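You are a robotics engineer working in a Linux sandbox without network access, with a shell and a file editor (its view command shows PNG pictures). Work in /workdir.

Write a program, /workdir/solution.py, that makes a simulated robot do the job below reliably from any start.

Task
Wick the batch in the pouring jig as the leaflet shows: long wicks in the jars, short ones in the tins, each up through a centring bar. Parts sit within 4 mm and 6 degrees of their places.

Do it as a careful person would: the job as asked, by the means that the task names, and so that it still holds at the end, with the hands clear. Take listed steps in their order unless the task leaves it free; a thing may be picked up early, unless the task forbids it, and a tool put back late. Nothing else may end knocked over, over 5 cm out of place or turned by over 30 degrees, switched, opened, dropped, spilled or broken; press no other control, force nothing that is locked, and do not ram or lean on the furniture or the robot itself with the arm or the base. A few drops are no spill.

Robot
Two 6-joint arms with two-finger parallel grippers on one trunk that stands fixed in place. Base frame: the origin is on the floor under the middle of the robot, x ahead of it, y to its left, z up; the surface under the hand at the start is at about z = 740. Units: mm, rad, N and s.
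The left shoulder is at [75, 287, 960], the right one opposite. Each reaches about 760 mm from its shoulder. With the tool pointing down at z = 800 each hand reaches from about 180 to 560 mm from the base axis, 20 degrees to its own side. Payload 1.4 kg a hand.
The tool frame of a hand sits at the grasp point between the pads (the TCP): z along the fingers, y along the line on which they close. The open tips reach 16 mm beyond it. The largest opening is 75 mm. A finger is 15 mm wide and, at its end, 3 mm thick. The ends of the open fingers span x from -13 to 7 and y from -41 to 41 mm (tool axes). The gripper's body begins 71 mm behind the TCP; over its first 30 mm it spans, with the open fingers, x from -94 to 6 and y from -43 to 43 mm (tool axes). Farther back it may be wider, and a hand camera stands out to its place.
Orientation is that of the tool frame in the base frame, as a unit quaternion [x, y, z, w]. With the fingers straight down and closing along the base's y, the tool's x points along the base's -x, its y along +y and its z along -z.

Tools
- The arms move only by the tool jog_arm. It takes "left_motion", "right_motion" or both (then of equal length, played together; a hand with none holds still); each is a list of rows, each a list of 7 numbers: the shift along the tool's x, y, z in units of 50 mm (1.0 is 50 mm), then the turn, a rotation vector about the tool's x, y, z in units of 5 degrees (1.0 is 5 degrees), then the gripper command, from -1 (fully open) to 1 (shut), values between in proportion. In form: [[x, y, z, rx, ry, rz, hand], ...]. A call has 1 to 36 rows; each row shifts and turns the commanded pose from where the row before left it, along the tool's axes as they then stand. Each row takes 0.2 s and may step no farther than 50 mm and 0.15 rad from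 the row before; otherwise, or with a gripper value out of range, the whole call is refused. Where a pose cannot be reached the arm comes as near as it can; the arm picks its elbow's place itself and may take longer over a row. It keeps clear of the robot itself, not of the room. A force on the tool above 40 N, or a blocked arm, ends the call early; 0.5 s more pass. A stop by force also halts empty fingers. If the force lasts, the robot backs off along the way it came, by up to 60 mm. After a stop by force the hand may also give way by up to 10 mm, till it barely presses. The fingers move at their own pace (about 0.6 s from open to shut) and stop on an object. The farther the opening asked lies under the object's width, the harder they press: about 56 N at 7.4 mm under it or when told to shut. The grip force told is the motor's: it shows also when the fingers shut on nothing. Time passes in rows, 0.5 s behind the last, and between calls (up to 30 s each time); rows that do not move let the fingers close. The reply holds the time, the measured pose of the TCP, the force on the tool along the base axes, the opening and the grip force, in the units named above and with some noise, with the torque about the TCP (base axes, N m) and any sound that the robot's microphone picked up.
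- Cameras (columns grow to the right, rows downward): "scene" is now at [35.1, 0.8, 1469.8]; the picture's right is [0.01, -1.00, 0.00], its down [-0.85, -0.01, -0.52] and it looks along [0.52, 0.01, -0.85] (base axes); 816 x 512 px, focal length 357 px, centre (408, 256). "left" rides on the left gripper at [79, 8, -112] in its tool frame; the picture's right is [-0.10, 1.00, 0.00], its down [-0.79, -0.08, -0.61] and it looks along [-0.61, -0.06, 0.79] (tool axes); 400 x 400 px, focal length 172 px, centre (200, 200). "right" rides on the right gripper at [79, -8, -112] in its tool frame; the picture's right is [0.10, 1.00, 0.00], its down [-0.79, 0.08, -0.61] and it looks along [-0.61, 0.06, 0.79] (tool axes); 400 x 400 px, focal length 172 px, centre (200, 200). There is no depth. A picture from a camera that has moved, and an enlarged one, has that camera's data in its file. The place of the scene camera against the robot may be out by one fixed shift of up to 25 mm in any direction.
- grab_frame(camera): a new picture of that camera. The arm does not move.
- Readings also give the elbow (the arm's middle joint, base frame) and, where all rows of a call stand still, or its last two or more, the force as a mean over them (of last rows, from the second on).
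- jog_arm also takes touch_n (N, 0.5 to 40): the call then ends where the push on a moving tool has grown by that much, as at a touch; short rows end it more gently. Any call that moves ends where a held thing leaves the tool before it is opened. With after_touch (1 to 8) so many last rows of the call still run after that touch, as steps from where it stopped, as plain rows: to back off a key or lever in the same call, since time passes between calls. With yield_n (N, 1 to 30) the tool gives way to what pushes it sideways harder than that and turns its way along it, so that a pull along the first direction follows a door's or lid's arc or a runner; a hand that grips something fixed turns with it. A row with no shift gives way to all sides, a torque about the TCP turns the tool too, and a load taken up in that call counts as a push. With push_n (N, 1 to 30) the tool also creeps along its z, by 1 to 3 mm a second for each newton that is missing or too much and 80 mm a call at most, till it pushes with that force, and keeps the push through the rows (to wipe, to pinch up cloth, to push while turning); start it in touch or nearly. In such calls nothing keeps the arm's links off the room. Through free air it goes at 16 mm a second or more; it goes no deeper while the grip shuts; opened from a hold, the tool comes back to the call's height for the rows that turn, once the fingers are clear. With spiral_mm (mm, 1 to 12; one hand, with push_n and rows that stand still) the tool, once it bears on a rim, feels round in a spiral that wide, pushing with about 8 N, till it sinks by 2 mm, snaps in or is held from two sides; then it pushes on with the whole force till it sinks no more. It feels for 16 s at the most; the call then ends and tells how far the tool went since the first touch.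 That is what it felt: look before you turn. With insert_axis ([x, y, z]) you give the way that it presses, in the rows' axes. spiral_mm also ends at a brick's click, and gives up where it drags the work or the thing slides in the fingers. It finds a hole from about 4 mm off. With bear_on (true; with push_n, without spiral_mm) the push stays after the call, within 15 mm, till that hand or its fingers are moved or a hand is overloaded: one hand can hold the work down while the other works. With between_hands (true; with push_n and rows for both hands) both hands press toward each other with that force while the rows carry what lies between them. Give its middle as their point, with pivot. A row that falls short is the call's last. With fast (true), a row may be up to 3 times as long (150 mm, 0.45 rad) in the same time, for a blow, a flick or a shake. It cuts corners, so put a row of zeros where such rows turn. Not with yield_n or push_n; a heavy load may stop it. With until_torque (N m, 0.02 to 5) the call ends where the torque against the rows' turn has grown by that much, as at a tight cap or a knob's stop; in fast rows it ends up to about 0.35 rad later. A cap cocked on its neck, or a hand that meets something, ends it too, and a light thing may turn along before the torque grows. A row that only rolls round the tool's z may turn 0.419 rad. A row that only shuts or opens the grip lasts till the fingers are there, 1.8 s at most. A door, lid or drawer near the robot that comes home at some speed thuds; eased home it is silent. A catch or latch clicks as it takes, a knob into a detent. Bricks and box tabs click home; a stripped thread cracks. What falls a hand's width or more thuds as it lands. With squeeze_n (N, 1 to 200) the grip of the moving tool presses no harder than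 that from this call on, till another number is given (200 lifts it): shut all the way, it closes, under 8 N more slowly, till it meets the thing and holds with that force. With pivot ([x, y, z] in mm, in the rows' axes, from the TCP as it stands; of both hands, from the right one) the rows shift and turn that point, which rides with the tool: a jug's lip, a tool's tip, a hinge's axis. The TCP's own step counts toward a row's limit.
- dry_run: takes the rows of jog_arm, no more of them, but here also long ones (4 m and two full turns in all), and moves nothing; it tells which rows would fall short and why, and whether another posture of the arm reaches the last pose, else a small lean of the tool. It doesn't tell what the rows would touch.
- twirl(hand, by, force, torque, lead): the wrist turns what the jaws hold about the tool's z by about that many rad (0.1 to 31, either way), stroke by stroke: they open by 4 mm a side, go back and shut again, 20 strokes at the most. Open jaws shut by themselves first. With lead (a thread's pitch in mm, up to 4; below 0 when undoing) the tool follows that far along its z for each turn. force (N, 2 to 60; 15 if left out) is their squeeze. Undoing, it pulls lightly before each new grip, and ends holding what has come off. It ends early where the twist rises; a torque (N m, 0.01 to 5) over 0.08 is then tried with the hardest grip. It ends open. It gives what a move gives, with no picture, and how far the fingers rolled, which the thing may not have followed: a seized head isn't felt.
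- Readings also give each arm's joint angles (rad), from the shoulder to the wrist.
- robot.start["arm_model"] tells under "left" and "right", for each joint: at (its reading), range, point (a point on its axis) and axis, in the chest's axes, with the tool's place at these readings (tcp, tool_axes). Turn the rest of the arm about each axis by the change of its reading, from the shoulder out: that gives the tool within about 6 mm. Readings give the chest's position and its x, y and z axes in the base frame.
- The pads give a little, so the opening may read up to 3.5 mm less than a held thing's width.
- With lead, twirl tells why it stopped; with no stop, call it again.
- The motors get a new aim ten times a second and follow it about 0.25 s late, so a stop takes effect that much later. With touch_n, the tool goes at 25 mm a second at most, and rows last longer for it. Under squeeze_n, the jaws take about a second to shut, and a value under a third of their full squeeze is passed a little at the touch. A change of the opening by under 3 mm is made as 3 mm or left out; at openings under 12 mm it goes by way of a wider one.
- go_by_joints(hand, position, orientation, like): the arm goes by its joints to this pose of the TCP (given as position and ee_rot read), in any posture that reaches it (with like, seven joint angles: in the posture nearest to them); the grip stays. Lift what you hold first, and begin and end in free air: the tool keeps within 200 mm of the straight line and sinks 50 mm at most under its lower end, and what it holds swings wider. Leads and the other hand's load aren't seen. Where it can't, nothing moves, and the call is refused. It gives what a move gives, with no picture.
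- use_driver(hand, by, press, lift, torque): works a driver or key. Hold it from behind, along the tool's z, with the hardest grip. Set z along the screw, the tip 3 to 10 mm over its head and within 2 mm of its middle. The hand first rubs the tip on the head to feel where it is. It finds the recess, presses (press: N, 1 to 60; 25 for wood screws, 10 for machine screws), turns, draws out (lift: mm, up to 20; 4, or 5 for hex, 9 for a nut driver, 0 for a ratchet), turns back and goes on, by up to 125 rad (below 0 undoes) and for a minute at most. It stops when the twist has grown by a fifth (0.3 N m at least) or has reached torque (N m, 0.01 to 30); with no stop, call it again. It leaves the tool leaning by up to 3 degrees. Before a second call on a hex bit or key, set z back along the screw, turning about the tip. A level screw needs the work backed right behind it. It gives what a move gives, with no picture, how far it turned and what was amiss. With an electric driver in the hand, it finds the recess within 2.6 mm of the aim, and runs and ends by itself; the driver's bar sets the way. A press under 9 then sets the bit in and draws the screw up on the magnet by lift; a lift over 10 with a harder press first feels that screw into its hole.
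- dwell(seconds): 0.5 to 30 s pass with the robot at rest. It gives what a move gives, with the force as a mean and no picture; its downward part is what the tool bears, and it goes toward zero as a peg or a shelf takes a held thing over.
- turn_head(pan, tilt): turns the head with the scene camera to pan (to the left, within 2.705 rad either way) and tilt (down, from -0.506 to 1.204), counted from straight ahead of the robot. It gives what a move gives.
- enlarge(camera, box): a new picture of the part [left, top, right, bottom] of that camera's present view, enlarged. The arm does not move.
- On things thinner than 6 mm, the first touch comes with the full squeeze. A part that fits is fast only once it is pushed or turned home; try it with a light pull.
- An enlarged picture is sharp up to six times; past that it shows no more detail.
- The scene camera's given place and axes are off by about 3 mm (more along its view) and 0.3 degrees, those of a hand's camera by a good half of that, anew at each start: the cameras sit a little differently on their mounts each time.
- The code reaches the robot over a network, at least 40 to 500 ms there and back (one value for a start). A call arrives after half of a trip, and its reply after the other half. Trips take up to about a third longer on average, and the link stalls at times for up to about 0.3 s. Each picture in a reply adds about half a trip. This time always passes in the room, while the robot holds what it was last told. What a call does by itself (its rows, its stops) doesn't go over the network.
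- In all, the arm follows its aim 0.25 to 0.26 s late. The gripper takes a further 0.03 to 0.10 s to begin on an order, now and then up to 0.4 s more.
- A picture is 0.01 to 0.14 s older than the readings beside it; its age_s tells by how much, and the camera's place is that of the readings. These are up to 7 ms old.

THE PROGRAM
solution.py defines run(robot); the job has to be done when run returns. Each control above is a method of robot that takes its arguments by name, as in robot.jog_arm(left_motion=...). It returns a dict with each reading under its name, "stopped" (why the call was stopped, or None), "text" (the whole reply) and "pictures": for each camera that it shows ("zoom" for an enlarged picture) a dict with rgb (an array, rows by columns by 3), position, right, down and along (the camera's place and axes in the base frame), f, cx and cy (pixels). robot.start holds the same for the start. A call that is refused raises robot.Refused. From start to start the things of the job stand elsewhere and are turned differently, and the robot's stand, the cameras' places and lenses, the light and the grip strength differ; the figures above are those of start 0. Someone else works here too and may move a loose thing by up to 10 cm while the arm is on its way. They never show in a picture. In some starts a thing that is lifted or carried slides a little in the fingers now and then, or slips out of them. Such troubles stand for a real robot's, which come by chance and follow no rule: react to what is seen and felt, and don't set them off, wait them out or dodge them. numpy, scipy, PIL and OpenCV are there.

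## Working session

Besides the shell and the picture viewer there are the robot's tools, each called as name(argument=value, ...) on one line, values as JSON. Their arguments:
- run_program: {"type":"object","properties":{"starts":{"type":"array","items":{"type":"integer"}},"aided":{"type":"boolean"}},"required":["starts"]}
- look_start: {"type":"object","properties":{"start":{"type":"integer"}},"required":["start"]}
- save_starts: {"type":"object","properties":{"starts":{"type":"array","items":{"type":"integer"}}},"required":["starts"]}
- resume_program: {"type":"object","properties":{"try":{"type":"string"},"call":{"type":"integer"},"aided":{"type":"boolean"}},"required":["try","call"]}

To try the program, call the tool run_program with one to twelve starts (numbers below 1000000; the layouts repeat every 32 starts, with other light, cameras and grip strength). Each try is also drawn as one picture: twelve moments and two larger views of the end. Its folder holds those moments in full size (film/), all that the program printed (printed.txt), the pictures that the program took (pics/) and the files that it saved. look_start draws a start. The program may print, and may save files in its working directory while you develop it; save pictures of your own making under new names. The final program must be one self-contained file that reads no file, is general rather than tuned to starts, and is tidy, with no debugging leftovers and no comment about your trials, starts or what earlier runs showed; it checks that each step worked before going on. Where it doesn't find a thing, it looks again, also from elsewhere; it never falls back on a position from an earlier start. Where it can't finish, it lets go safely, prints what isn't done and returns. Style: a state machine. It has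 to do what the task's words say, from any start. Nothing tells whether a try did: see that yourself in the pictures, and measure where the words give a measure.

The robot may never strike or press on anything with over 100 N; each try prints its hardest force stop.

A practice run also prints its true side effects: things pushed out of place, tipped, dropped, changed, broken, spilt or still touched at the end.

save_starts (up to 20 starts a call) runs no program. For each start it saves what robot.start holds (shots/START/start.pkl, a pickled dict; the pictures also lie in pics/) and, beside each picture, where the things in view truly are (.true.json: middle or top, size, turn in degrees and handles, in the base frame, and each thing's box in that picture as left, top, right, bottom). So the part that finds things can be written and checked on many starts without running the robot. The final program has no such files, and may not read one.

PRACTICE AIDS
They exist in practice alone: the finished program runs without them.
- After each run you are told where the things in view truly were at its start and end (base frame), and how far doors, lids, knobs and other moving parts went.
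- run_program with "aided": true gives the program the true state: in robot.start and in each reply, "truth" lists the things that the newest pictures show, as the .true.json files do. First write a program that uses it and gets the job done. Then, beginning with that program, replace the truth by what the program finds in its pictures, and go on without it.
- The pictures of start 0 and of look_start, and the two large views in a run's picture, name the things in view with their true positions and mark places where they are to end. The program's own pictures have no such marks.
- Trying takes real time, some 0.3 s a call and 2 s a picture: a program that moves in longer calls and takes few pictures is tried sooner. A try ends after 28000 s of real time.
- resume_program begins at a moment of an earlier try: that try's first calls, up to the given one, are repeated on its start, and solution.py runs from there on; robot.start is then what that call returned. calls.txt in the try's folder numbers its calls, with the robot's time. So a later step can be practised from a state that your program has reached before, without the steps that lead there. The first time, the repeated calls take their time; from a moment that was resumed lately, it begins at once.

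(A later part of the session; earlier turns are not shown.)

run_program(starts=[200,201,202,203,204,205,208,212,213,214,215,216], aided=true)

```text
start 200: the program ran to its end; ended at 893 s after 629 calls; force stops 0; side effects: none; picture: runs/028_start200/film.png
truly, at the start (base frame, mm): amber jar middle [436.0, 397.0, 774.0], turned 165.0 degrees; long wick middle [231.0, -111.0, 789.0], turned -89.0 degrees; centring bar middle [348.0, 256.0, 748.0], turned 162.0 degrees; low tin middle [545.0, 32.0, 760.0], turned 149.0 degrees; short wick middle [241.0, 304.0, 775.0], turned -75.0 degrees; centring bar middle [322.0, 172.0, 748.0], turned -11.0 degrees; amber jar middle [508.0, 139.0, 774.0], turned -67.0 degrees; long wick middle [380.0, -190.0, 789.0], turned -68.0 degrees; centring bar middle [287.0, 58.0, 748.0], turned 139.0 degrees; low tin middle [253.0, -179.0, 760.0], turned -93.0 degrees; short wick middle [513.0, 240.0, 775.0], turned 19.0 degrees; centring bar middle [569.0, -83.0, 748.0], turned -166.0 degrees; amber jar middle [600.0, 142.0, 774.0], turned -19.0 degrees; long wick middle [569.0, -209.0, 789.0], turned -88.0 degrees; centring bar middle [341.0, -42.0, 748.0], turned -99.0 degrees; rotor vane middle [434.0, -304.0, 764.0], turned 90.0 degrees
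truly, at the end (base frame, mm): amber jar middle [434.0, 70.0, 787.0], turned 120.0 degrees; long wick middle [436.0, 231.0, 807.0], turned 138.0 degrees; centring bar middle [435.0, -92.0, 823.0], turned 180.0 degrees; low tin middle [435.0, 149.0, 773.0], turned -151.0 degrees; centring bar middle [434.0, 72.0, 823.0], turned 0.0 degrees; amber jar middle [435.0, 231.0, 787.0], turned -97.0 degrees; centring bar middle [435.0, 150.0, 795.0], turned 180.0 degrees; low tin middle [434.0, -10.0, 773.0], turned 72.0 degrees; short wick middle [436.0, 149.0, 793.0], turned -178.0 degrees; centring bar middle [436.0, 230.0, 823.0], turned 179.0 degrees; amber jar middle [435.0, -89.0, 787.0], turned -49.0 degrees; centring bar middle [434.0, -8.0, 795.0], turned 0.0 degrees; rotor hub middle [340.0, -440.0, 755.0], turned -90.0 degrees; wax fir tree middle [365.0, -745.0, 768.0], turned -90.0 degrees; rotor vane middle [434.0, -422.0, 764.0], turned -90.0 degrees; carousel base middle [450.0, -605.0, 757.0], turned -90.0 degrees
#629 END t=892 real 930 cpu 122

start 201: the program ran to its end; ended at 1024 s after 648 calls; force stops 0; side effects: none; picture: runs/028_start201/film.png
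truly, at the start (base frame, mm): amber jar middle [547.0, 186.0, 774.0], turned 57.0 degrees; long wick middle [340.0, -322.0, 789.0], turned -122.0 degrees; centring bar middle [358.0, 188.0, 748.0], turned 74.0 degrees; low tin middle [530.0, -145.0, 760.0], turned 158.0 degrees; centring bar middle [248.0, 39.0, 748.0], turned -133.0 degrees; amber jar middle [494.0, 40.0, 774.0], turned -63.0 degrees; long wick middle [415.0, -371.0, 789.0], turned -129.0 degrees; centring bar middle [280.0, -86.0, 748.0], turned -21.0 degrees; low tin middle [474.0, -253.0, 760.0], turned 69.0 degrees; short wick middle [220.0, 210.0, 775.0], turned -26.0 degrees; centring bar middle [215.0, -458.0, 748.0], turned 142.0 degrees; amber jar middle [475.0, -40.0, 774.0], turned 1.0 degrees; long wick middle [459.0, -359.0, 789.0], turned -113.0 degrees; centring bar middle [283.0, -247.0, 748.0], turned -144.0 degrees; rotor vane middle [384.0, -454.0, 764.0], turned 90.0 degrees; rotor vane middle [440.0, -454.0, 764.0], turned 90.0 degrees
truly, at the end (base frame, mm): amber jar middle [384.0, 80.0, 787.0], turned -121.0 degrees; long wick middle [385.0, -79.0, 807.0], turned -152.0 degrees; centring bar middle [386.0, 0.0, 795.0], turned 0.0 degrees; low tin middle [385.0, -160.0, 773.0], turned -7.0 degrees; centring bar middle [384.0, 82.0, 823.0], turned 0.0 degrees; amber jar middle [385.0, -79.0, 787.0], turned -78.0 degrees; centring bar middle [385.0, -80.0, 823.0], turned -180.0 degrees; low tin middle [386.0, 1.0, 773.0], turned -125.0 degrees; short wick middle [386.0, 1.0, 793.0], turned -177.0 degrees; centring bar middle [385.0, -241.0, 823.0], turned -179.0 degrees; amber jar middle [385.0, -240.0, 787.0], turned 166.0 degrees; long wick middle [385.0, 81.0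, 807.0], turned -41.0 degrees; centring bar middle [384.0, -161.0, 795.0], turned -180.0 degrees; rotor hub middle [290.0, -590.0, 755.0], turned -90.0 degrees; rotor vane middle [384.0, -572.0, 764.0], turned -90.0 degrees; rotor vane middle [384.0, -454.0, 764.0], turned 90.0 degrees
#648 END t=1022 real 1032 cpu 126

start 202: the program ran to its end; ended at 1081 s after 734 calls; force stops 0; side effects: none; picture: runs/028_start202/film.png
truly, at the start (base frame, mm): amber jar middle [271.0, 413.0, 774.0], turned -131.0 degrees; long wick middle [311.0, -120.0, 789.0], turned -66.0 degrees; centring bar middle [587.0, 270.0, 748.0], turned 96.0 degrees; low tin middle [463.0, 276.0, 760.0], turned 178.0 degrees; short wick middle [467.0, 184.0, 775.0], turned 78.0 degrees; centring bar middle [254.0, 67.0, 748.0], turned 10.0 degrees; amber jar middle [305.0, 283.0, 774.0], turned -50.0 degrees; long wick middle [424.0, -130.0, 789.0], turned -100.0 degrees; centring bar middle [466.0, 107.0, 748.0], turned -143.0 degrees; low tin middle [538.0, -20.0, 760.0], turned -52.0 degrees; short wick middle [511.0, 186.0, 775.0], turned 165.0 degrees; centring bar middle [276.0, -235.0, 748.0], turned -4.0 degrees; amber jar middle [469.0, 379.0, 774.0], turned -56.0 degrees; long wick middle [569.0, -147.0, 789.0], turned -59.0 degrees; centring bar middle [303.0, -46.0, 748.0], turned 113.0 degrees; rotor vane middle [384.0, -372.0, 764.0], turned -90.0 degrees
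truly, at the end (base frame, mm): amber jar middle [385.0, 279.0, 787.0], turned 139.0 degrees; long wick middle [385.0, 280.0, 807.0], turned 162.0 degrees; centring bar middle [385.0, 121.0, 823.0], turned 0.0 degrees; low tin middle [384.0, 200.0, 773.0], turned 87.0 degrees; short wick middle [384.0, 200.0, 793.0], turned 3.0 degrees; centring bar middle [385.0, 281.0, 823.0], turned 0.0 degrees; amber jar middle [384.0, 120.0, 787.0], turned -96.0 degrees; centring bar middle [385.0, 199.0, 795.0], turned -180.0 degrees; low tin middle [384.0, 40.0, 773.0], turned 112.0 degrees; centring bar middle [385.0, 39.0, 795.0], turned 0.0 degrees; amber jar middle [385.0, -41.0, 787.0], turned 64.0 degrees; long wick middle [385.0, 120.0, 807.0], turned 143.0 degrees; centring bar middle [385.0, -40.0, 823.0], turned 0.0 degrees; rotor hub middle [290.0, -390.0, 755.0], turned -90.0 degrees; wax fir tree middle [315.0, -695.0, 768.0], turned -90.0 degrees; carousel base middle [400.0, -555.0, 757.0], turned -90.0 degrees
#394 Trying again: the long wick is not over its place
#402 Trying again: the long wick is not over its place
#409 Trying again: the long wick is not over its place
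#421 Trying again: the long wick is not over its place
#428 Trying again: the long wick is not over its place
#734 END t=1080 real 1075 cpu 127

start 203: the program ran to its end; ended at 938 s after 677 calls; force stops 0; side effects: none; picture: runs/028_start203/film.png
truly, at the start (base frame, mm): amber jar middle [513.0, 253.0, 774.0], turned 34.0 degrees; long wick middle [385.0, -100.0, 789.0], turned -89.0 degrees; centring bar middle [283.0, 268.0, 748.0], turned 123.0 degrees; low tin middle [521.0, -12.0, 760.0], turned 45.0 degrees; short wick middle [481.0, 402.0, 775.0], turned 90.0 degrees; centring bar middle [348.0, 374.0, 748.0], turned -90.0 degrees; amber jar middle [602.0, 273.0, 774.0], turned 112.0 degrees; long wick middle [338.0, -116.0, 789.0], turned -76.0 degrees; centring bar middle [293.0, 80.0, 748.0], turned -14.0 degrees; low tin middle [587.0, -126.0, 760.0], turned -105.0 degrees; short wick middle [294.0, 352.0, 775.0], turned -119.0 degrees; centring bar middle [257.0, 155.0, 748.0], turned 10.0 degrees; amber jar middle [540.0, 155.0, 774.0], turned -79.0 degrees; long wick middle [469.0, -162.0, 789.0], turned -71.0 degrees; centring bar middle [333.0, -40.0, 748.0], turned -159.0 degrees; rotor vane middle [434.0, -254.0, 764.0], turned 90.0 degrees
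truly, at the end (base frame, mm): amber jar middle [434.0, 120.0, 787.0], turned 4.0 degrees; long wick middle [435.0, 281.0, 807.0], turned -14.0 degrees; centring bar middle [434.0, 201.0, 795.0], turned -180.0 degrees; low tin middle [434.0, 201.0, 773.0], turned 119.0 degrees; short wick middle [435.0, 200.0, 793.0], turned 17.0 degrees; centring bar middle [435.0, 40.0, 795.0], turned -180.0 degrees; amber jar middle [434.0, -40.0, 787.0], turned 62.0 degrees; long wick middle [435.0, 120.0, 807.0], turned 5.0 degrees; centring bar middle [434.0, -39.0, 823.0], turned 180.0 degrees; low tin middle [435.0, 41.0, 773.0], turned 180.0 degrees; short wick middle [436.0, 40.0, 793.0], turned 156.0 degrees; centring bar middle [435.0, 281.0, 823.0], turned 0.0 degrees; amber jar middle [435.0, 281.0, 787.0], turned 98.0 degrees; long wick middle [435.0, -39.0, 807.0], turned -55.0 degrees; centring bar middle [434.0, 120.0, 823.0], turned 0.0 degrees; rotor hub middle [340.0, -390.0, 755.0], turned -90.0 degrees
#677 END t=937 real 962 cpu 114

start 204: the program ran to its end; ended at 996 s after 666 calls; force stops 0; side effects: none; picture: runs/028_start204/film.png
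truly, at the start (base frame, mm): amber jar middle [348.0, 233.0, 774.0], turned 124.0 degrees; long wick middle [374.0, -238.0, 789.0], turned -63.0 degrees; centring bar middle [282.0, 77.0, 748.0], turned -94.0 degrees; low tin middle [613.0, -186.0, 760.0], turned 169.0 degrees; short wick middle [527.0, 169.0, 775.0], turned -94.0 degrees; centring bar middle [352.0, 22.0, 748.0], turned 157.0 degrees; amber jar middle [552.0, -24.0, 774.0], turned -2.0 degrees; long wick middle [373.0, -335.0, 789.0], turned -122.0 degrees; centring bar middle [305.0, -79.0, 748.0], turned -19.0 degrees; low tin middle [537.0, -281.0, 760.0], turned 156.0 degrees; short wick middle [608.0, 202.0, 775.0], turned -79.0 degrees; centring bar middle [597.0, 103.0, 748.0], turned 161.0 degrees; amber jar middle [508.0, -177.0, 774.0], turned 101.0 degrees; long wick middle [422.0, -333.0, 789.0], turned -98.0 degrees; centring bar middle [322.0, -285.0, 748.0], turned 104.0 degrees; rotor vane middle [434.0, -454.0, 764.0], turned 90.0 degrees
truly, at the end (base frame, mm): amber jar middle [435.0, 80.0, 787.0], turned 124.0 degrees; centring bar middle [436.0, -1.0, 795.0], turned 0.0 degrees; low tin middle [434.0, -159.0, 773.0], turned 109.0 degrees; short wick middle [435.0, -1.0, 793.0], turned 89.0 degrees; centring bar middle [434.0, -240.0, 823.0], turned 0.0 degrees; amber jar middle [435.0, -81.0, 787.0], turned 28.0 degrees; long wick middle [435.0, -81.0, 807.0], turned 59.0 degrees; centring bar middle [435.0, -82.0, 823.0], turned 0.0 degrees; low tin middle [436.0, 0.0, 773.0], turned -174.0 degrees; short wick middle [435.0, -160.0, 793.0], turned -127.0 degrees; centring bar middle [435.0, 79.0, 823.0], turned 180.0 degrees; amber jar middle [434.0, -240.0, 787.0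], turned 117.0 degrees; long wick middle [434.0, 80.0, 807.0], turned -69.0 degrees; centring bar middle [434.0, -160.0, 795.0], turned 180.0 degrees; rotor hub middle [340.0, -590.0, 755.0], turned -90.0 degrees; rotor vane middle [434.0, -572.0, 764.0], turned -90.0 degrees
#464 Trying again: the bar did not go over the wick
#666 END t=996 real 1022 cpu 122

start 205: the program ran to its end; ended at 891 s after 628 calls; force stops 0; side effects: none; picture: runs/028_start205/film.png
truly, at the start (base frame, mm): amber jar middle [592.0, 273.0, 774.0], turned 112.0 degrees; long wick middle [291.0, -182.0, 789.0], turned -104.0 degrees; centring bar middle [339.0, 324.0, 748.0], turned -19.0 degrees; low tin middle [536.0, -17.0, 760.0], turned -60.0 degrees; short wick middle [506.0, 203.0, 775.0], turned 24.0 degrees; centring bar middle [285.0, 150.0, 748.0], turned -17.0 degrees; amber jar middle [553.0, -129.0, 774.0], turned -62.0 degrees; long wick middle [365.0, -179.0, 789.0], turned -118.0 degrees; centring bar middle [285.0, 78.0, 748.0], turned 160.0 degrees; low tin middle [298.0, -271.0, 760.0], turned -67.0 degrees; short wick middle [597.0, 188.0, 775.0], turned -14.0 degrees; centring bar middle [265.0, 11.0, 748.0], turned 24.0 degrees; amber jar middle [515.0, 119.0, 774.0], turned -148.0 degrees; long wick middle [448.0, -219.0, 789.0], turned -78.0 degrees; centring bar middle [323.0, -130.0, 748.0], turned 14.0 degrees; rotor vane middle [434.0, -304.0, 764.0], turned 90.0 degrees
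truly, at the end (base frame, mm): amber jar middle [434.0, 70.0, 787.0], turned 67.0 degrees; long wick middle [434.0, 231.0, 807.0], turned -44.0 degrees; centring bar middle [435.0, 71.0, 823.0], turned 0.0 degrees; low tin middle [435.0, 150.0, 773.0], turned -104.0 degrees; short wick middle [434.0, -10.0, 793.0], turned -20.0 degrees; centring bar middle [435.0, 151.0, 795.0], turned 0.0 degrees; amber jar middle [435.0, -89.0, 787.0], turned -77.0 degrees; long wick middle [434.0, -89.0, 807.0], turned -118.0 degrees; centring bar middle [434.0, -9.0, 795.0], turned 1.0 degrees; low tin middle [434.0, -10.0, 773.0], turned 67.0 degrees; short wick middle [435.0, 150.0, 793.0], turned 151.0 degrees; centring bar middle [435.0, -90.0, 823.0], turned 0.0 degrees; amber jar middle [435.0, 231.0, 787.0], turned -132.0 degrees; long wick middle [435.0, 71.0, 807.0], turned -17.0 degrees; centring bar middle [434.0, 231.0, 823.0], turned 180.0 degrees; rotor hub middle [340.0, -440.0, 755.0], turned -90.0 degrees
#628 END t=890 real 931 cpu 115

start 208: the program ran to its end; ended at 847 s after 593 calls; force stops 0; side effects: none; picture: runs/028_start208/film.png
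truly, at the start (base frame, mm): amber jar middle [564.0, 160.0, 774.0], turned -23.0 degrees; long wick middle [251.0, -313.0, 789.0], turned -86.0 degrees; centring bar middle [531.0, 43.0, 748.0], turned -4.0 degrees; low tin middle [531.0, -341.0, 760.0], turned 54.0 degrees; short wick middle [304.0, -117.0, 775.0], turned -51.0 degrees; centring bar middle [217.0, 172.0, 748.0], turned 30.0 degrees; amber jar middle [533.0, -164.0, 774.0], turned -175.0 degrees; long wick middle [373.0, -349.0, 789.0], turned -97.0 degrees; centring bar middle [281.0, -15.0, 748.0], turned 7.0 degrees; low tin middle [530.0, -252.0, 760.0], turned 173.0 degrees; short wick middle [491.0, 88.0, 775.0], turned 55.0 degrees; centring bar middle [491.0, -7.0, 748.0], turned -9.0 degrees; amber jar middle [528.0, -83.0, 774.0], turned -84.0 degrees; long wick middle [433.0, -366.0, 789.0], turned -109.0 degrees; centring bar middle [294.0, -287.0, 748.0], turned 78.0 degrees; rotor vane middle [384.0, -454.0, 764.0], turned 90.0 degrees
truly, at the end (base frame, mm): amber jar middle [384.0, 80.0, 787.0], turned -67.0 degrees; long wick middle [386.0, -80.0, 807.0], turned 12.0 degrees; centring bar middle [385.0, -240.0, 823.0], turned 0.0 degrees; low tin middle [385.0, 0.0, 773.0], turned 98.0 degrees; short wick middle [385.0, -161.0, 793.0], turned -55.0 degrees; centring bar middle [385.0, 81.0, 823.0], turned -1.0 degrees; amber jar middle [385.0, -240.0, 787.0], turned 5.0 degrees; long wick middle [384.0, 81.0, 807.0], turned -10.0 degrees; centring bar middle [385.0, 0.0, 795.0], turned 180.0 degrees; low tin middle [386.0, -160.0, 773.0], turned 5.0 degrees; short wick middle [385.0, 0.0, 793.0], turned 25.0 degrees; centring bar middle [386.0, -79.0, 823.0], turned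 0.0 degrees; amber jar middle [385.0, -81.0, 787.0], turned 81.0 degrees; long wick middle [385.0, -240.0, 807.0], turned 150.0 degrees; centring bar middle [385.0, -161.0, 795.0], turned 180.0 degrees; rotor hub middle [290.0, -590.0, 755.0], turned -90.0 degrees
#593 END t=846 real 959 cpu 149

start 212: the program ran to its end; ended at 1132 s after 674 calls; force stops 0; side effects: none; picture: runs/028_start212/film.png
truly, at the start (base frame, mm): amber jar middle [486.0, -39.0, 774.0], turned -6.0 degrees; long wick middle [315.0, -240.0, 789.0], turned -90.0 degrees; centring bar middle [275.0, 138.0, 748.0], turned 63.0 degrees; low tin middle [562.0, -20.0, 760.0], turned -90.0 degrees; short wick middle [452.0, 155.0, 775.0], turned -92.0 degrees; centring bar middle [230.0, 12.0, 748.0], turned 111.0 degrees; amber jar middle [554.0, 131.0, 774.0], turned 116.0 degrees; centring bar middle [565.0, 240.0, 748.0], turned 45.0 degrees; low tin middle [232.0, -126.0, 760.0], turned 41.0 degrees; short wick middle [456.0, 204.0, 775.0], turned -75.0 degrees; centring bar middle [211.0, -364.0, 748.0], turned 120.0 degrees; amber jar middle [556.0, -278.0, 774.0], turned -96.0 degrees; long wick middle [550.0, -182.0, 789.0], turned -113.0 degrees; centring bar middle [249.0, -226.0, 748.0], turned 133.0 degrees; rotor vane middle [384.0, -404.0, 764.0], turned 90.0 degrees; rotor vane middle [440.0, -404.0, 764.0], turned 90.0 degrees
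truly, at the end (base frame, mm): amber jar middle [384.0, -190.0, 787.0], turned 10.0 degrees; centring bar middle [386.0, 50.0, 795.0], turned -180.0 degrees; low tin middle [385.0, -110.0, 773.0], turned -105.0 degrees; short wick middle [385.0, 49.0, 793.0], turned -137.0 degrees; centring bar middle [385.0, 130.0, 823.0], turned 180.0 degrees; amber jar middle [385.0, 129.0, 787.0], turned 101.0 degrees; long wick middle [385.0, -30.0, 807.0], turned 128.0 degrees; centring bar middle [385.0, -29.0, 823.0], turned 0.0 degrees; low tin middle [385.0, 50.0, 773.0], turned 176.0 degrees; short wick middle [385.0, -110.0, 793.0], turned 45.0 degrees; centring bar middle [384.0, -190.0, 823.0], turned 180.0 degrees; amber jar middle [385.0, -31.0, 787.0], turned 145.0 degrees; centring bar middle [384.0, -110.0, 795.0], turned -180.0 degrees; rotor hub middle [290.0, -540.0, 755.0], turned -90.0 degrees; rotor vane middle [384.0, -522.0, 764.0], turned -90.0 degrees; rotor vane middle [384.0, -404.0, 764.0], turned 90.0 degrees
#674 END t=1129 real 1052 cpu 127

start 213: the program ran to its end; ended at 912 s after 659 calls; force stops 0; side effects: none; picture: runs/028_start213/film.png
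truly, at the start (base frame, mm): amber jar middle [495.0, 178.0, 774.0], turned -11.0 degrees; long wick middle [321.0, -318.0, 789.0], turned -78.0 degrees; centring bar middle [613.0, 136.0, 748.0], turned -90.0 degrees; low tin middle [515.0, -232.0, 760.0], turned -155.0 degrees; short wick middle [260.0, -121.0, 775.0], turned -154.0 degrees; centring bar middle [409.0, 119.0, 748.0], turned -2.0 degrees; amber jar middle [582.0, -114.0, 774.0], turned -62.0 degrees; long wick middle [382.0, -430.0, 789.0], turned -103.0 degrees; centring bar middle [300.0, -241.0, 748.0], turned -29.0 degrees; low tin middle [602.0, -280.0, 760.0], turned 107.0 degrees; short wick middle [508.0, -70.0, 775.0], turned -89.0 degrees; centring bar middle [308.0, 7.0, 748.0], turned -25.0 degrees; amber jar middle [572.0, 35.0, 774.0], turned -171.0 degrees; long wick middle [511.0, -326.0, 789.0], turned -77.0 degrees; centring bar middle [575.0, -398.0, 748.0], turned 0.0 degrees; rotor vane middle [434.0, -504.0, 764.0], turned 90.0 degrees
truly, at the end (base frame, mm): amber jar middle [434.0, 30.0, 787.0], turned -41.0 degrees; long wick middle [436.0, -129.0, 807.0], turned -19.0 degrees; centring bar middle [436.0, -127.0, 823.0], turned -180.0 degrees; low tin middle [435.0, -209.0, 773.0], turned -50.0 degrees; short wick middle [435.0, -50.0, 793.0], turned -178.0 degrees; centring bar middle [434.0, 28.0, 823.0], turned -2.0 degrees; amber jar middle [434.0, -291.0, 787.0], turned -93.0 degrees; centring bar middle [434.0, -211.0, 795.0], turned 0.0 degrees; low tin middle [435.0, -50.0, 773.0], turned -88.0 degrees; short wick middle [435.0, -210.0, 793.0], turned 80.0 degrees; centring bar middle [435.0, -51.0, 795.0], turned 180.0 degrees; amber jar middle [435.0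, -129.0, 787.0], turned 174.0 degrees; centring bar middle [434.0, -290.0, 823.0], turned 0.0 degrees; rotor hub middle [340.0, -640.0, 755.0], turned -90.0 degrees; rotor vane middle [434.0, -504.0, 764.0], turned 90.0 degrees; rotor vane middle [434.0, -622.0, 764.0], turned -90.0 degrees
#146 Setback: the jar or a thing near it is not where it was
#659 END t=911 real 994 cpu 135

start 214: the program ran to its end; ended at 1022 s after 682 calls; force stops 0; side effects: none; picture: runs/028_start214/film.png
truly, at the start (base frame, mm): amber jar middle [345.0, 211.0, 774.0], turned -129.0 degrees; long wick middle [396.0, -177.0, 789.0], turned -76.0 degrees; centring bar middle [300.0, 363.0, 748.0], turned -44.0 degrees; low tin middle [508.0, -38.0, 760.0], turned 127.0 degrees; centring bar middle [279.0, 290.0, 748.0], turned -8.0 degrees; amber jar middle [598.0, -70.0, 774.0], turned 17.0 degrees; long wick middle [443.0, -194.0, 789.0], turned -115.0 degrees; centring bar middle [351.0, 126.0, 748.0], turned -14.0 degrees; low tin middle [586.0, -161.0, 760.0], turned 143.0 degrees; short wick middle [551.0, 211.0, 775.0], turned -57.0 degrees; centring bar middle [315.0, 14.0, 748.0], turned 35.0 degrees; amber jar middle [532.0, 56.0, 774.0], turned -109.0 degrees; long wick middle [519.0, -158.0, 789.0], turned -71.0 degrees; centring bar middle [304.0, -139.0, 748.0], turned -49.0 degrees; rotor hub middle [340.0, -440.0, 755.0], turned -90.0 degrees; rotor vane middle [434.0, -422.0, 764.0], turned -90.0 degrees
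truly, at the end (base frame, mm): amber jar middle [435.0, 230.0, 787.0], turned -114.0 degrees; long wick middle [435.0, 230.0, 807.0], turned -167.0 degrees; centring bar middle [435.0, 149.0, 795.0], turned 0.0 degrees; low tin middle [435.0, 151.0, 773.0], turned 53.0 degrees; short wick middle [435.0, -11.0, 793.0], turned 0.0 degrees; centring bar middle [435.0, 231.0, 823.0], turned 0.0 degrees; amber jar middle [434.0, -89.0, 787.0], turned 62.0 degrees; long wick middle [435.0, -89.0, 807.0], turned -84.0 degrees; centring bar middle [434.0, 67.0, 823.0], turned -1.0 degrees; low tin middle [435.0, -11.0, 773.0], turned -113.0 degrees; short wick middle [436.0, 150.0, 793.0], turned 95.0 degrees; centring bar middle [435.0, -12.0, 795.0], turned 0.0 degrees; amber jar middle [434.0, 70.0, 787.0], turned -124.0 degrees; long wick middle [434.0, 69.0, 807.0], turned -56.0 degrees; centring bar middle [434.0, -90.0, 823.0], turned 1.0 degrees; rotor hub middle [340.0, -440.0, 755.0], turned -90.0 degrees
#682 END t=1020 real 1025 cpu 121

start 215: the program ran to its end; ended at 1187 s after 667 calls; force stops 0; side effects: none; picture: runs/028_start215/film.png
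truly, at the start (base frame, mm): amber jar middle [600.0, 109.0, 774.0], turned -123.0 degrees; long wick middle [349.0, -117.0, 789.0], turned -104.0 degrees; centring bar middle [389.0, 304.0, 748.0], turned -10.0 degrees; low tin middle [635.0, -1.0, 760.0], turned 69.0 degrees; short wick middle [414.0, 196.0, 775.0], turned -168.0 degrees; centring bar middle [356.0, 195.0, 748.0], turned 58.0 degrees; amber jar middle [651.0, 313.0, 774.0], turned 46.0 degrees; long wick middle [434.0, -120.0, 789.0], turned -76.0 degrees; centring bar middle [350.0, 98.0, 748.0], turned 5.0 degrees; low tin middle [662.0, -93.0, 760.0], turned 95.0 degrees; centring bar middle [394.0, 8.0, 748.0], turned -34.0 degrees; amber jar middle [563.0, 238.0, 774.0], turned -94.0 degrees; long wick middle [481.0, -139.0, 789.0], turned -72.0 degrees; centring bar middle [391.0, -70.0, 748.0], turned 172.0 degrees; rotor hub middle [390.0, -390.0, 755.0], turned -90.0 degrees; rotor vane middle [484.0, -372.0, 764.0], turned -90.0 degrees
truly, at the end (base frame, mm): amber jar middle [484.0, 120.0, 787.0], turned -153.0 degrees; long wick middle [349.0, -117.0, 789.0], turned -104.0 degrees; centring bar middle [389.0, 304.0, 748.0], turned -10.0 degrees; low tin middle [485.0, 41.0, 773.0], turned 69.0 degrees; short wick middle [414.0, 196.0, 775.0], turned -168.0 degrees; centring bar middle [356.0, 195.0, 748.0], turned 58.0 degrees; amber jar middle [599.0, 360.0, 768.0], turned 42.0 degrees; long wick middle [434.0, -120.0, 789.0], turned -76.0 degrees; centring bar middle [350.0, 98.0, 748.0], turned 5.0 degrees; low tin middle [485.0, 201.0, 773.0], turned -81.0 degrees; short wick middle [573.0, 389.0, 775.0], turned 106.0 degrees; centring bar middle [394.0, 8.0, 748.0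], turned -34.0 degrees; amber jar middle [484.0, 280.0, 787.0], turned -65.0 degrees; long wick middle [481.0, -139.0, 789.0], turned -72.0 degrees; centring bar middle [391.0, -70.0, 748.0], turned 172.0 degrees; rotor hub middle [390.0, -390.0, 755.0], turned -90.0 degrees
#117 Trying again: the tin was caught on its way down
#128 Trying again: the tin was caught on its way down
#140 Trying again: the tin was caught on its way down
#154 Trying again: the tin was caught on its way down
#165 Trying again: the tin was caught on its way down
#360 STOPPED stopped in row 5 (left hand): the held thing left the tool; the commanded pose is now the measured one
#361 Setback: the jar has left the fingers
#548 Setback: no jar is in view that a hand can take
#618 Setback: no jar is in view that a hand can take
#625 Setback: no jar is in view that a hand can take
#631 Setback: no jar is in view that a hand can take
#637 Setback: no jar is in view that a hand can take
#667 Not done: pocket 5 has no jar in place
#667 END t=1132 real 1154 cpu 231

start 216: the program ran to its end; ended at 1152 s after 699 calls; force stops 0; side effects: none; picture: runs/028_start216/film.png
truly, at the start (base frame, mm): amber jar middle [563.0, 262.0, 774.0], turned -91.0 degrees; long wick middle [381.0, -181.0, 789.0], turned -115.0 degrees; centring bar middle [321.0, 206.0, 748.0], turned -35.0 degrees; low tin middle [534.0, -61.0, 760.0], turned 83.0 degrees; short wick middle [571.0, 97.0, 775.0], turned 97.0 degrees; centring bar middle [260.0, 74.0, 748.0], turned -89.0 degrees; amber jar middle [549.0, 347.0, 774.0], turned 178.0 degrees; long wick middle [502.0, -157.0, 789.0], turned -76.0 degrees; centring bar middle [597.0, 1.0, 748.0], turned 0.0 degrees; low tin middle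 [610.0, -170.0, 760.0], turned -118.0 degrees; short wick middle [398.0, 352.0, 775.0], turned -68.0 degrees; centring bar middle [322.0, 28.0, 748.0], turned -6.0 degrees; amber jar middle [508.0, 180.0, 774.0], turned 162.0 degrees; long wick middle [625.0, -89.0, 789.0], turned -102.0 degrees; centring bar middle [352.0, -94.0, 748.0], turned -87.0 degrees; rotor hub middle [340.0, -440.0, 755.0], turned -90.0 degrees
truly, at the end (base frame, mm): amber jar middle [434.0, 70.0, 787.0], turned 41.0 degrees; long wick middle [436.0, 231.0, 807.0], turned 137.0 degrees; centring bar middle [435.0, 230.0, 823.0], turned 0.0 degrees; low tin middle [436.0, -10.0, 773.0], turned 173.0 degrees; short wick middle [436.0, 150.0, 793.0], turned 112.0 degrees; centring bar middle [435.0, 150.0, 795.0], turned 0.0 degrees; amber jar middle [434.0, -90.0, 787.0], turned 133.0 degrees; long wick middle [435.0, -90.0, 807.0], turned -68.0 degrees; centring bar middle [436.0, -9.0, 795.0], turned -180.0 degrees; low tin middle [436.0, 150.0, 773.0], turned -69.0 degrees; short wick middle [436.0, -10.0, 793.0], turned -95.0 degrees; centring bar middle [435.0, -90.0, 823.0], turned 0.0 degrees; amber jar middle [435.0, 230.0, 787.0], turned 162.0 degrees; long wick middle [435.0, 69.0, 807.0], turned 108.0 degrees; centring bar middle [434.0, 68.0, 823.0], turned 0.0 degrees; rotor hub middle [340.0, -440.0, 755.0], turned -90.0 degrees
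#49 Setback: the bar or a thing near it is not where it was
#699 END t=1150 real 1168 cpu 196
```

```bash
cd /workdir && ls && wc -l src/*.py && ls runs | tail -30
```

```text
build.sh
c1.py
c2.py
c3.py
c4.py
c5.py
c6.py
c7.py
core.py
dev.py
e.py
e1.py
e2.py
e3.py
e4.py
e70.py
e71.py
e72.py
e73.py
e74.py
e75.py
ed.py
harness.py
inject.py
kin.py
kin0.py
layouts.pkl
lib0.py
mklay.py
mont.py
mos.py
pics
pics.py
plansim.py
probe.py
probe_keep.py
probe_reach.py
reg.pkl
reg.py
resnap.log
resnap.py
runs
scal.pkl
settle.npy
shots
show.sh
sol19.py
sol20.py
solution.py
solution_v26.py
src
src_v14b
src_v15
src_v19
src_v20
src_v20b
src_v21
src_v22
src_v23
src_v24
src_v25
src_v26
start0
t1.py
t10.py
t11.py
t12.py
t13.py
t14.py
t15.py
t16.py
t17.py
t18.py
t19.py
t2.py
t20.py
t21.py
t22.py
t23.py
t24.py
t25.py
t26.py
t27.py
t28.py
t29.py
t3.py
t30.py
t31.py
t32.py
t33.py
t34.py
t35.py
t36.py
t37.py
t38.py
t39.py
t4.py
t40.py
t41.py
t42.py
t43.py
t44.py
t45.py
t46.py
t47.py
t48.py
t49.py
t5.py
t50.py
t51.py
t52.py
t53.py
t54.py
t55.py
t56.py
t57.py
t58.py
t59.pkl
t59.py
t6.py
t60.py
t61.py
t62.py
t63.py
t64.py
t65.py
t66.py
t67.py
t68.pkl
t68.py
t69.py
t7.py
t70.py
t71.py
t72.py
t73.pkl
t73.py
t74.py
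t75.py
t76.py
t77.py
t78.py
t79.py
t8.py
t80.npy
t80.py
t81.py
t9.py
util.py
v
vis0.py
wicks.pkl
   195 src/10_geometry.py
   351 src/20_vision.py
   379 src/30_find.py
   331 src/40_arm.py
   197 src/50_plan.py
   620 src/60_job.py
  2073 total
026_start122
026_start123
026_start124
026_start125
026_start126
026_start127
027_start200
027_start201
027_start202
027_start203
027_start204
027_start205
027_start206
027_start207
027_start208
027_start209
027_start210
027_start211
028_start200
028_start201
028_start202
028_start203
028_start204
028_start205
028_start208
028_start212
028_start213
028_start214
028_start215
028_start216
```

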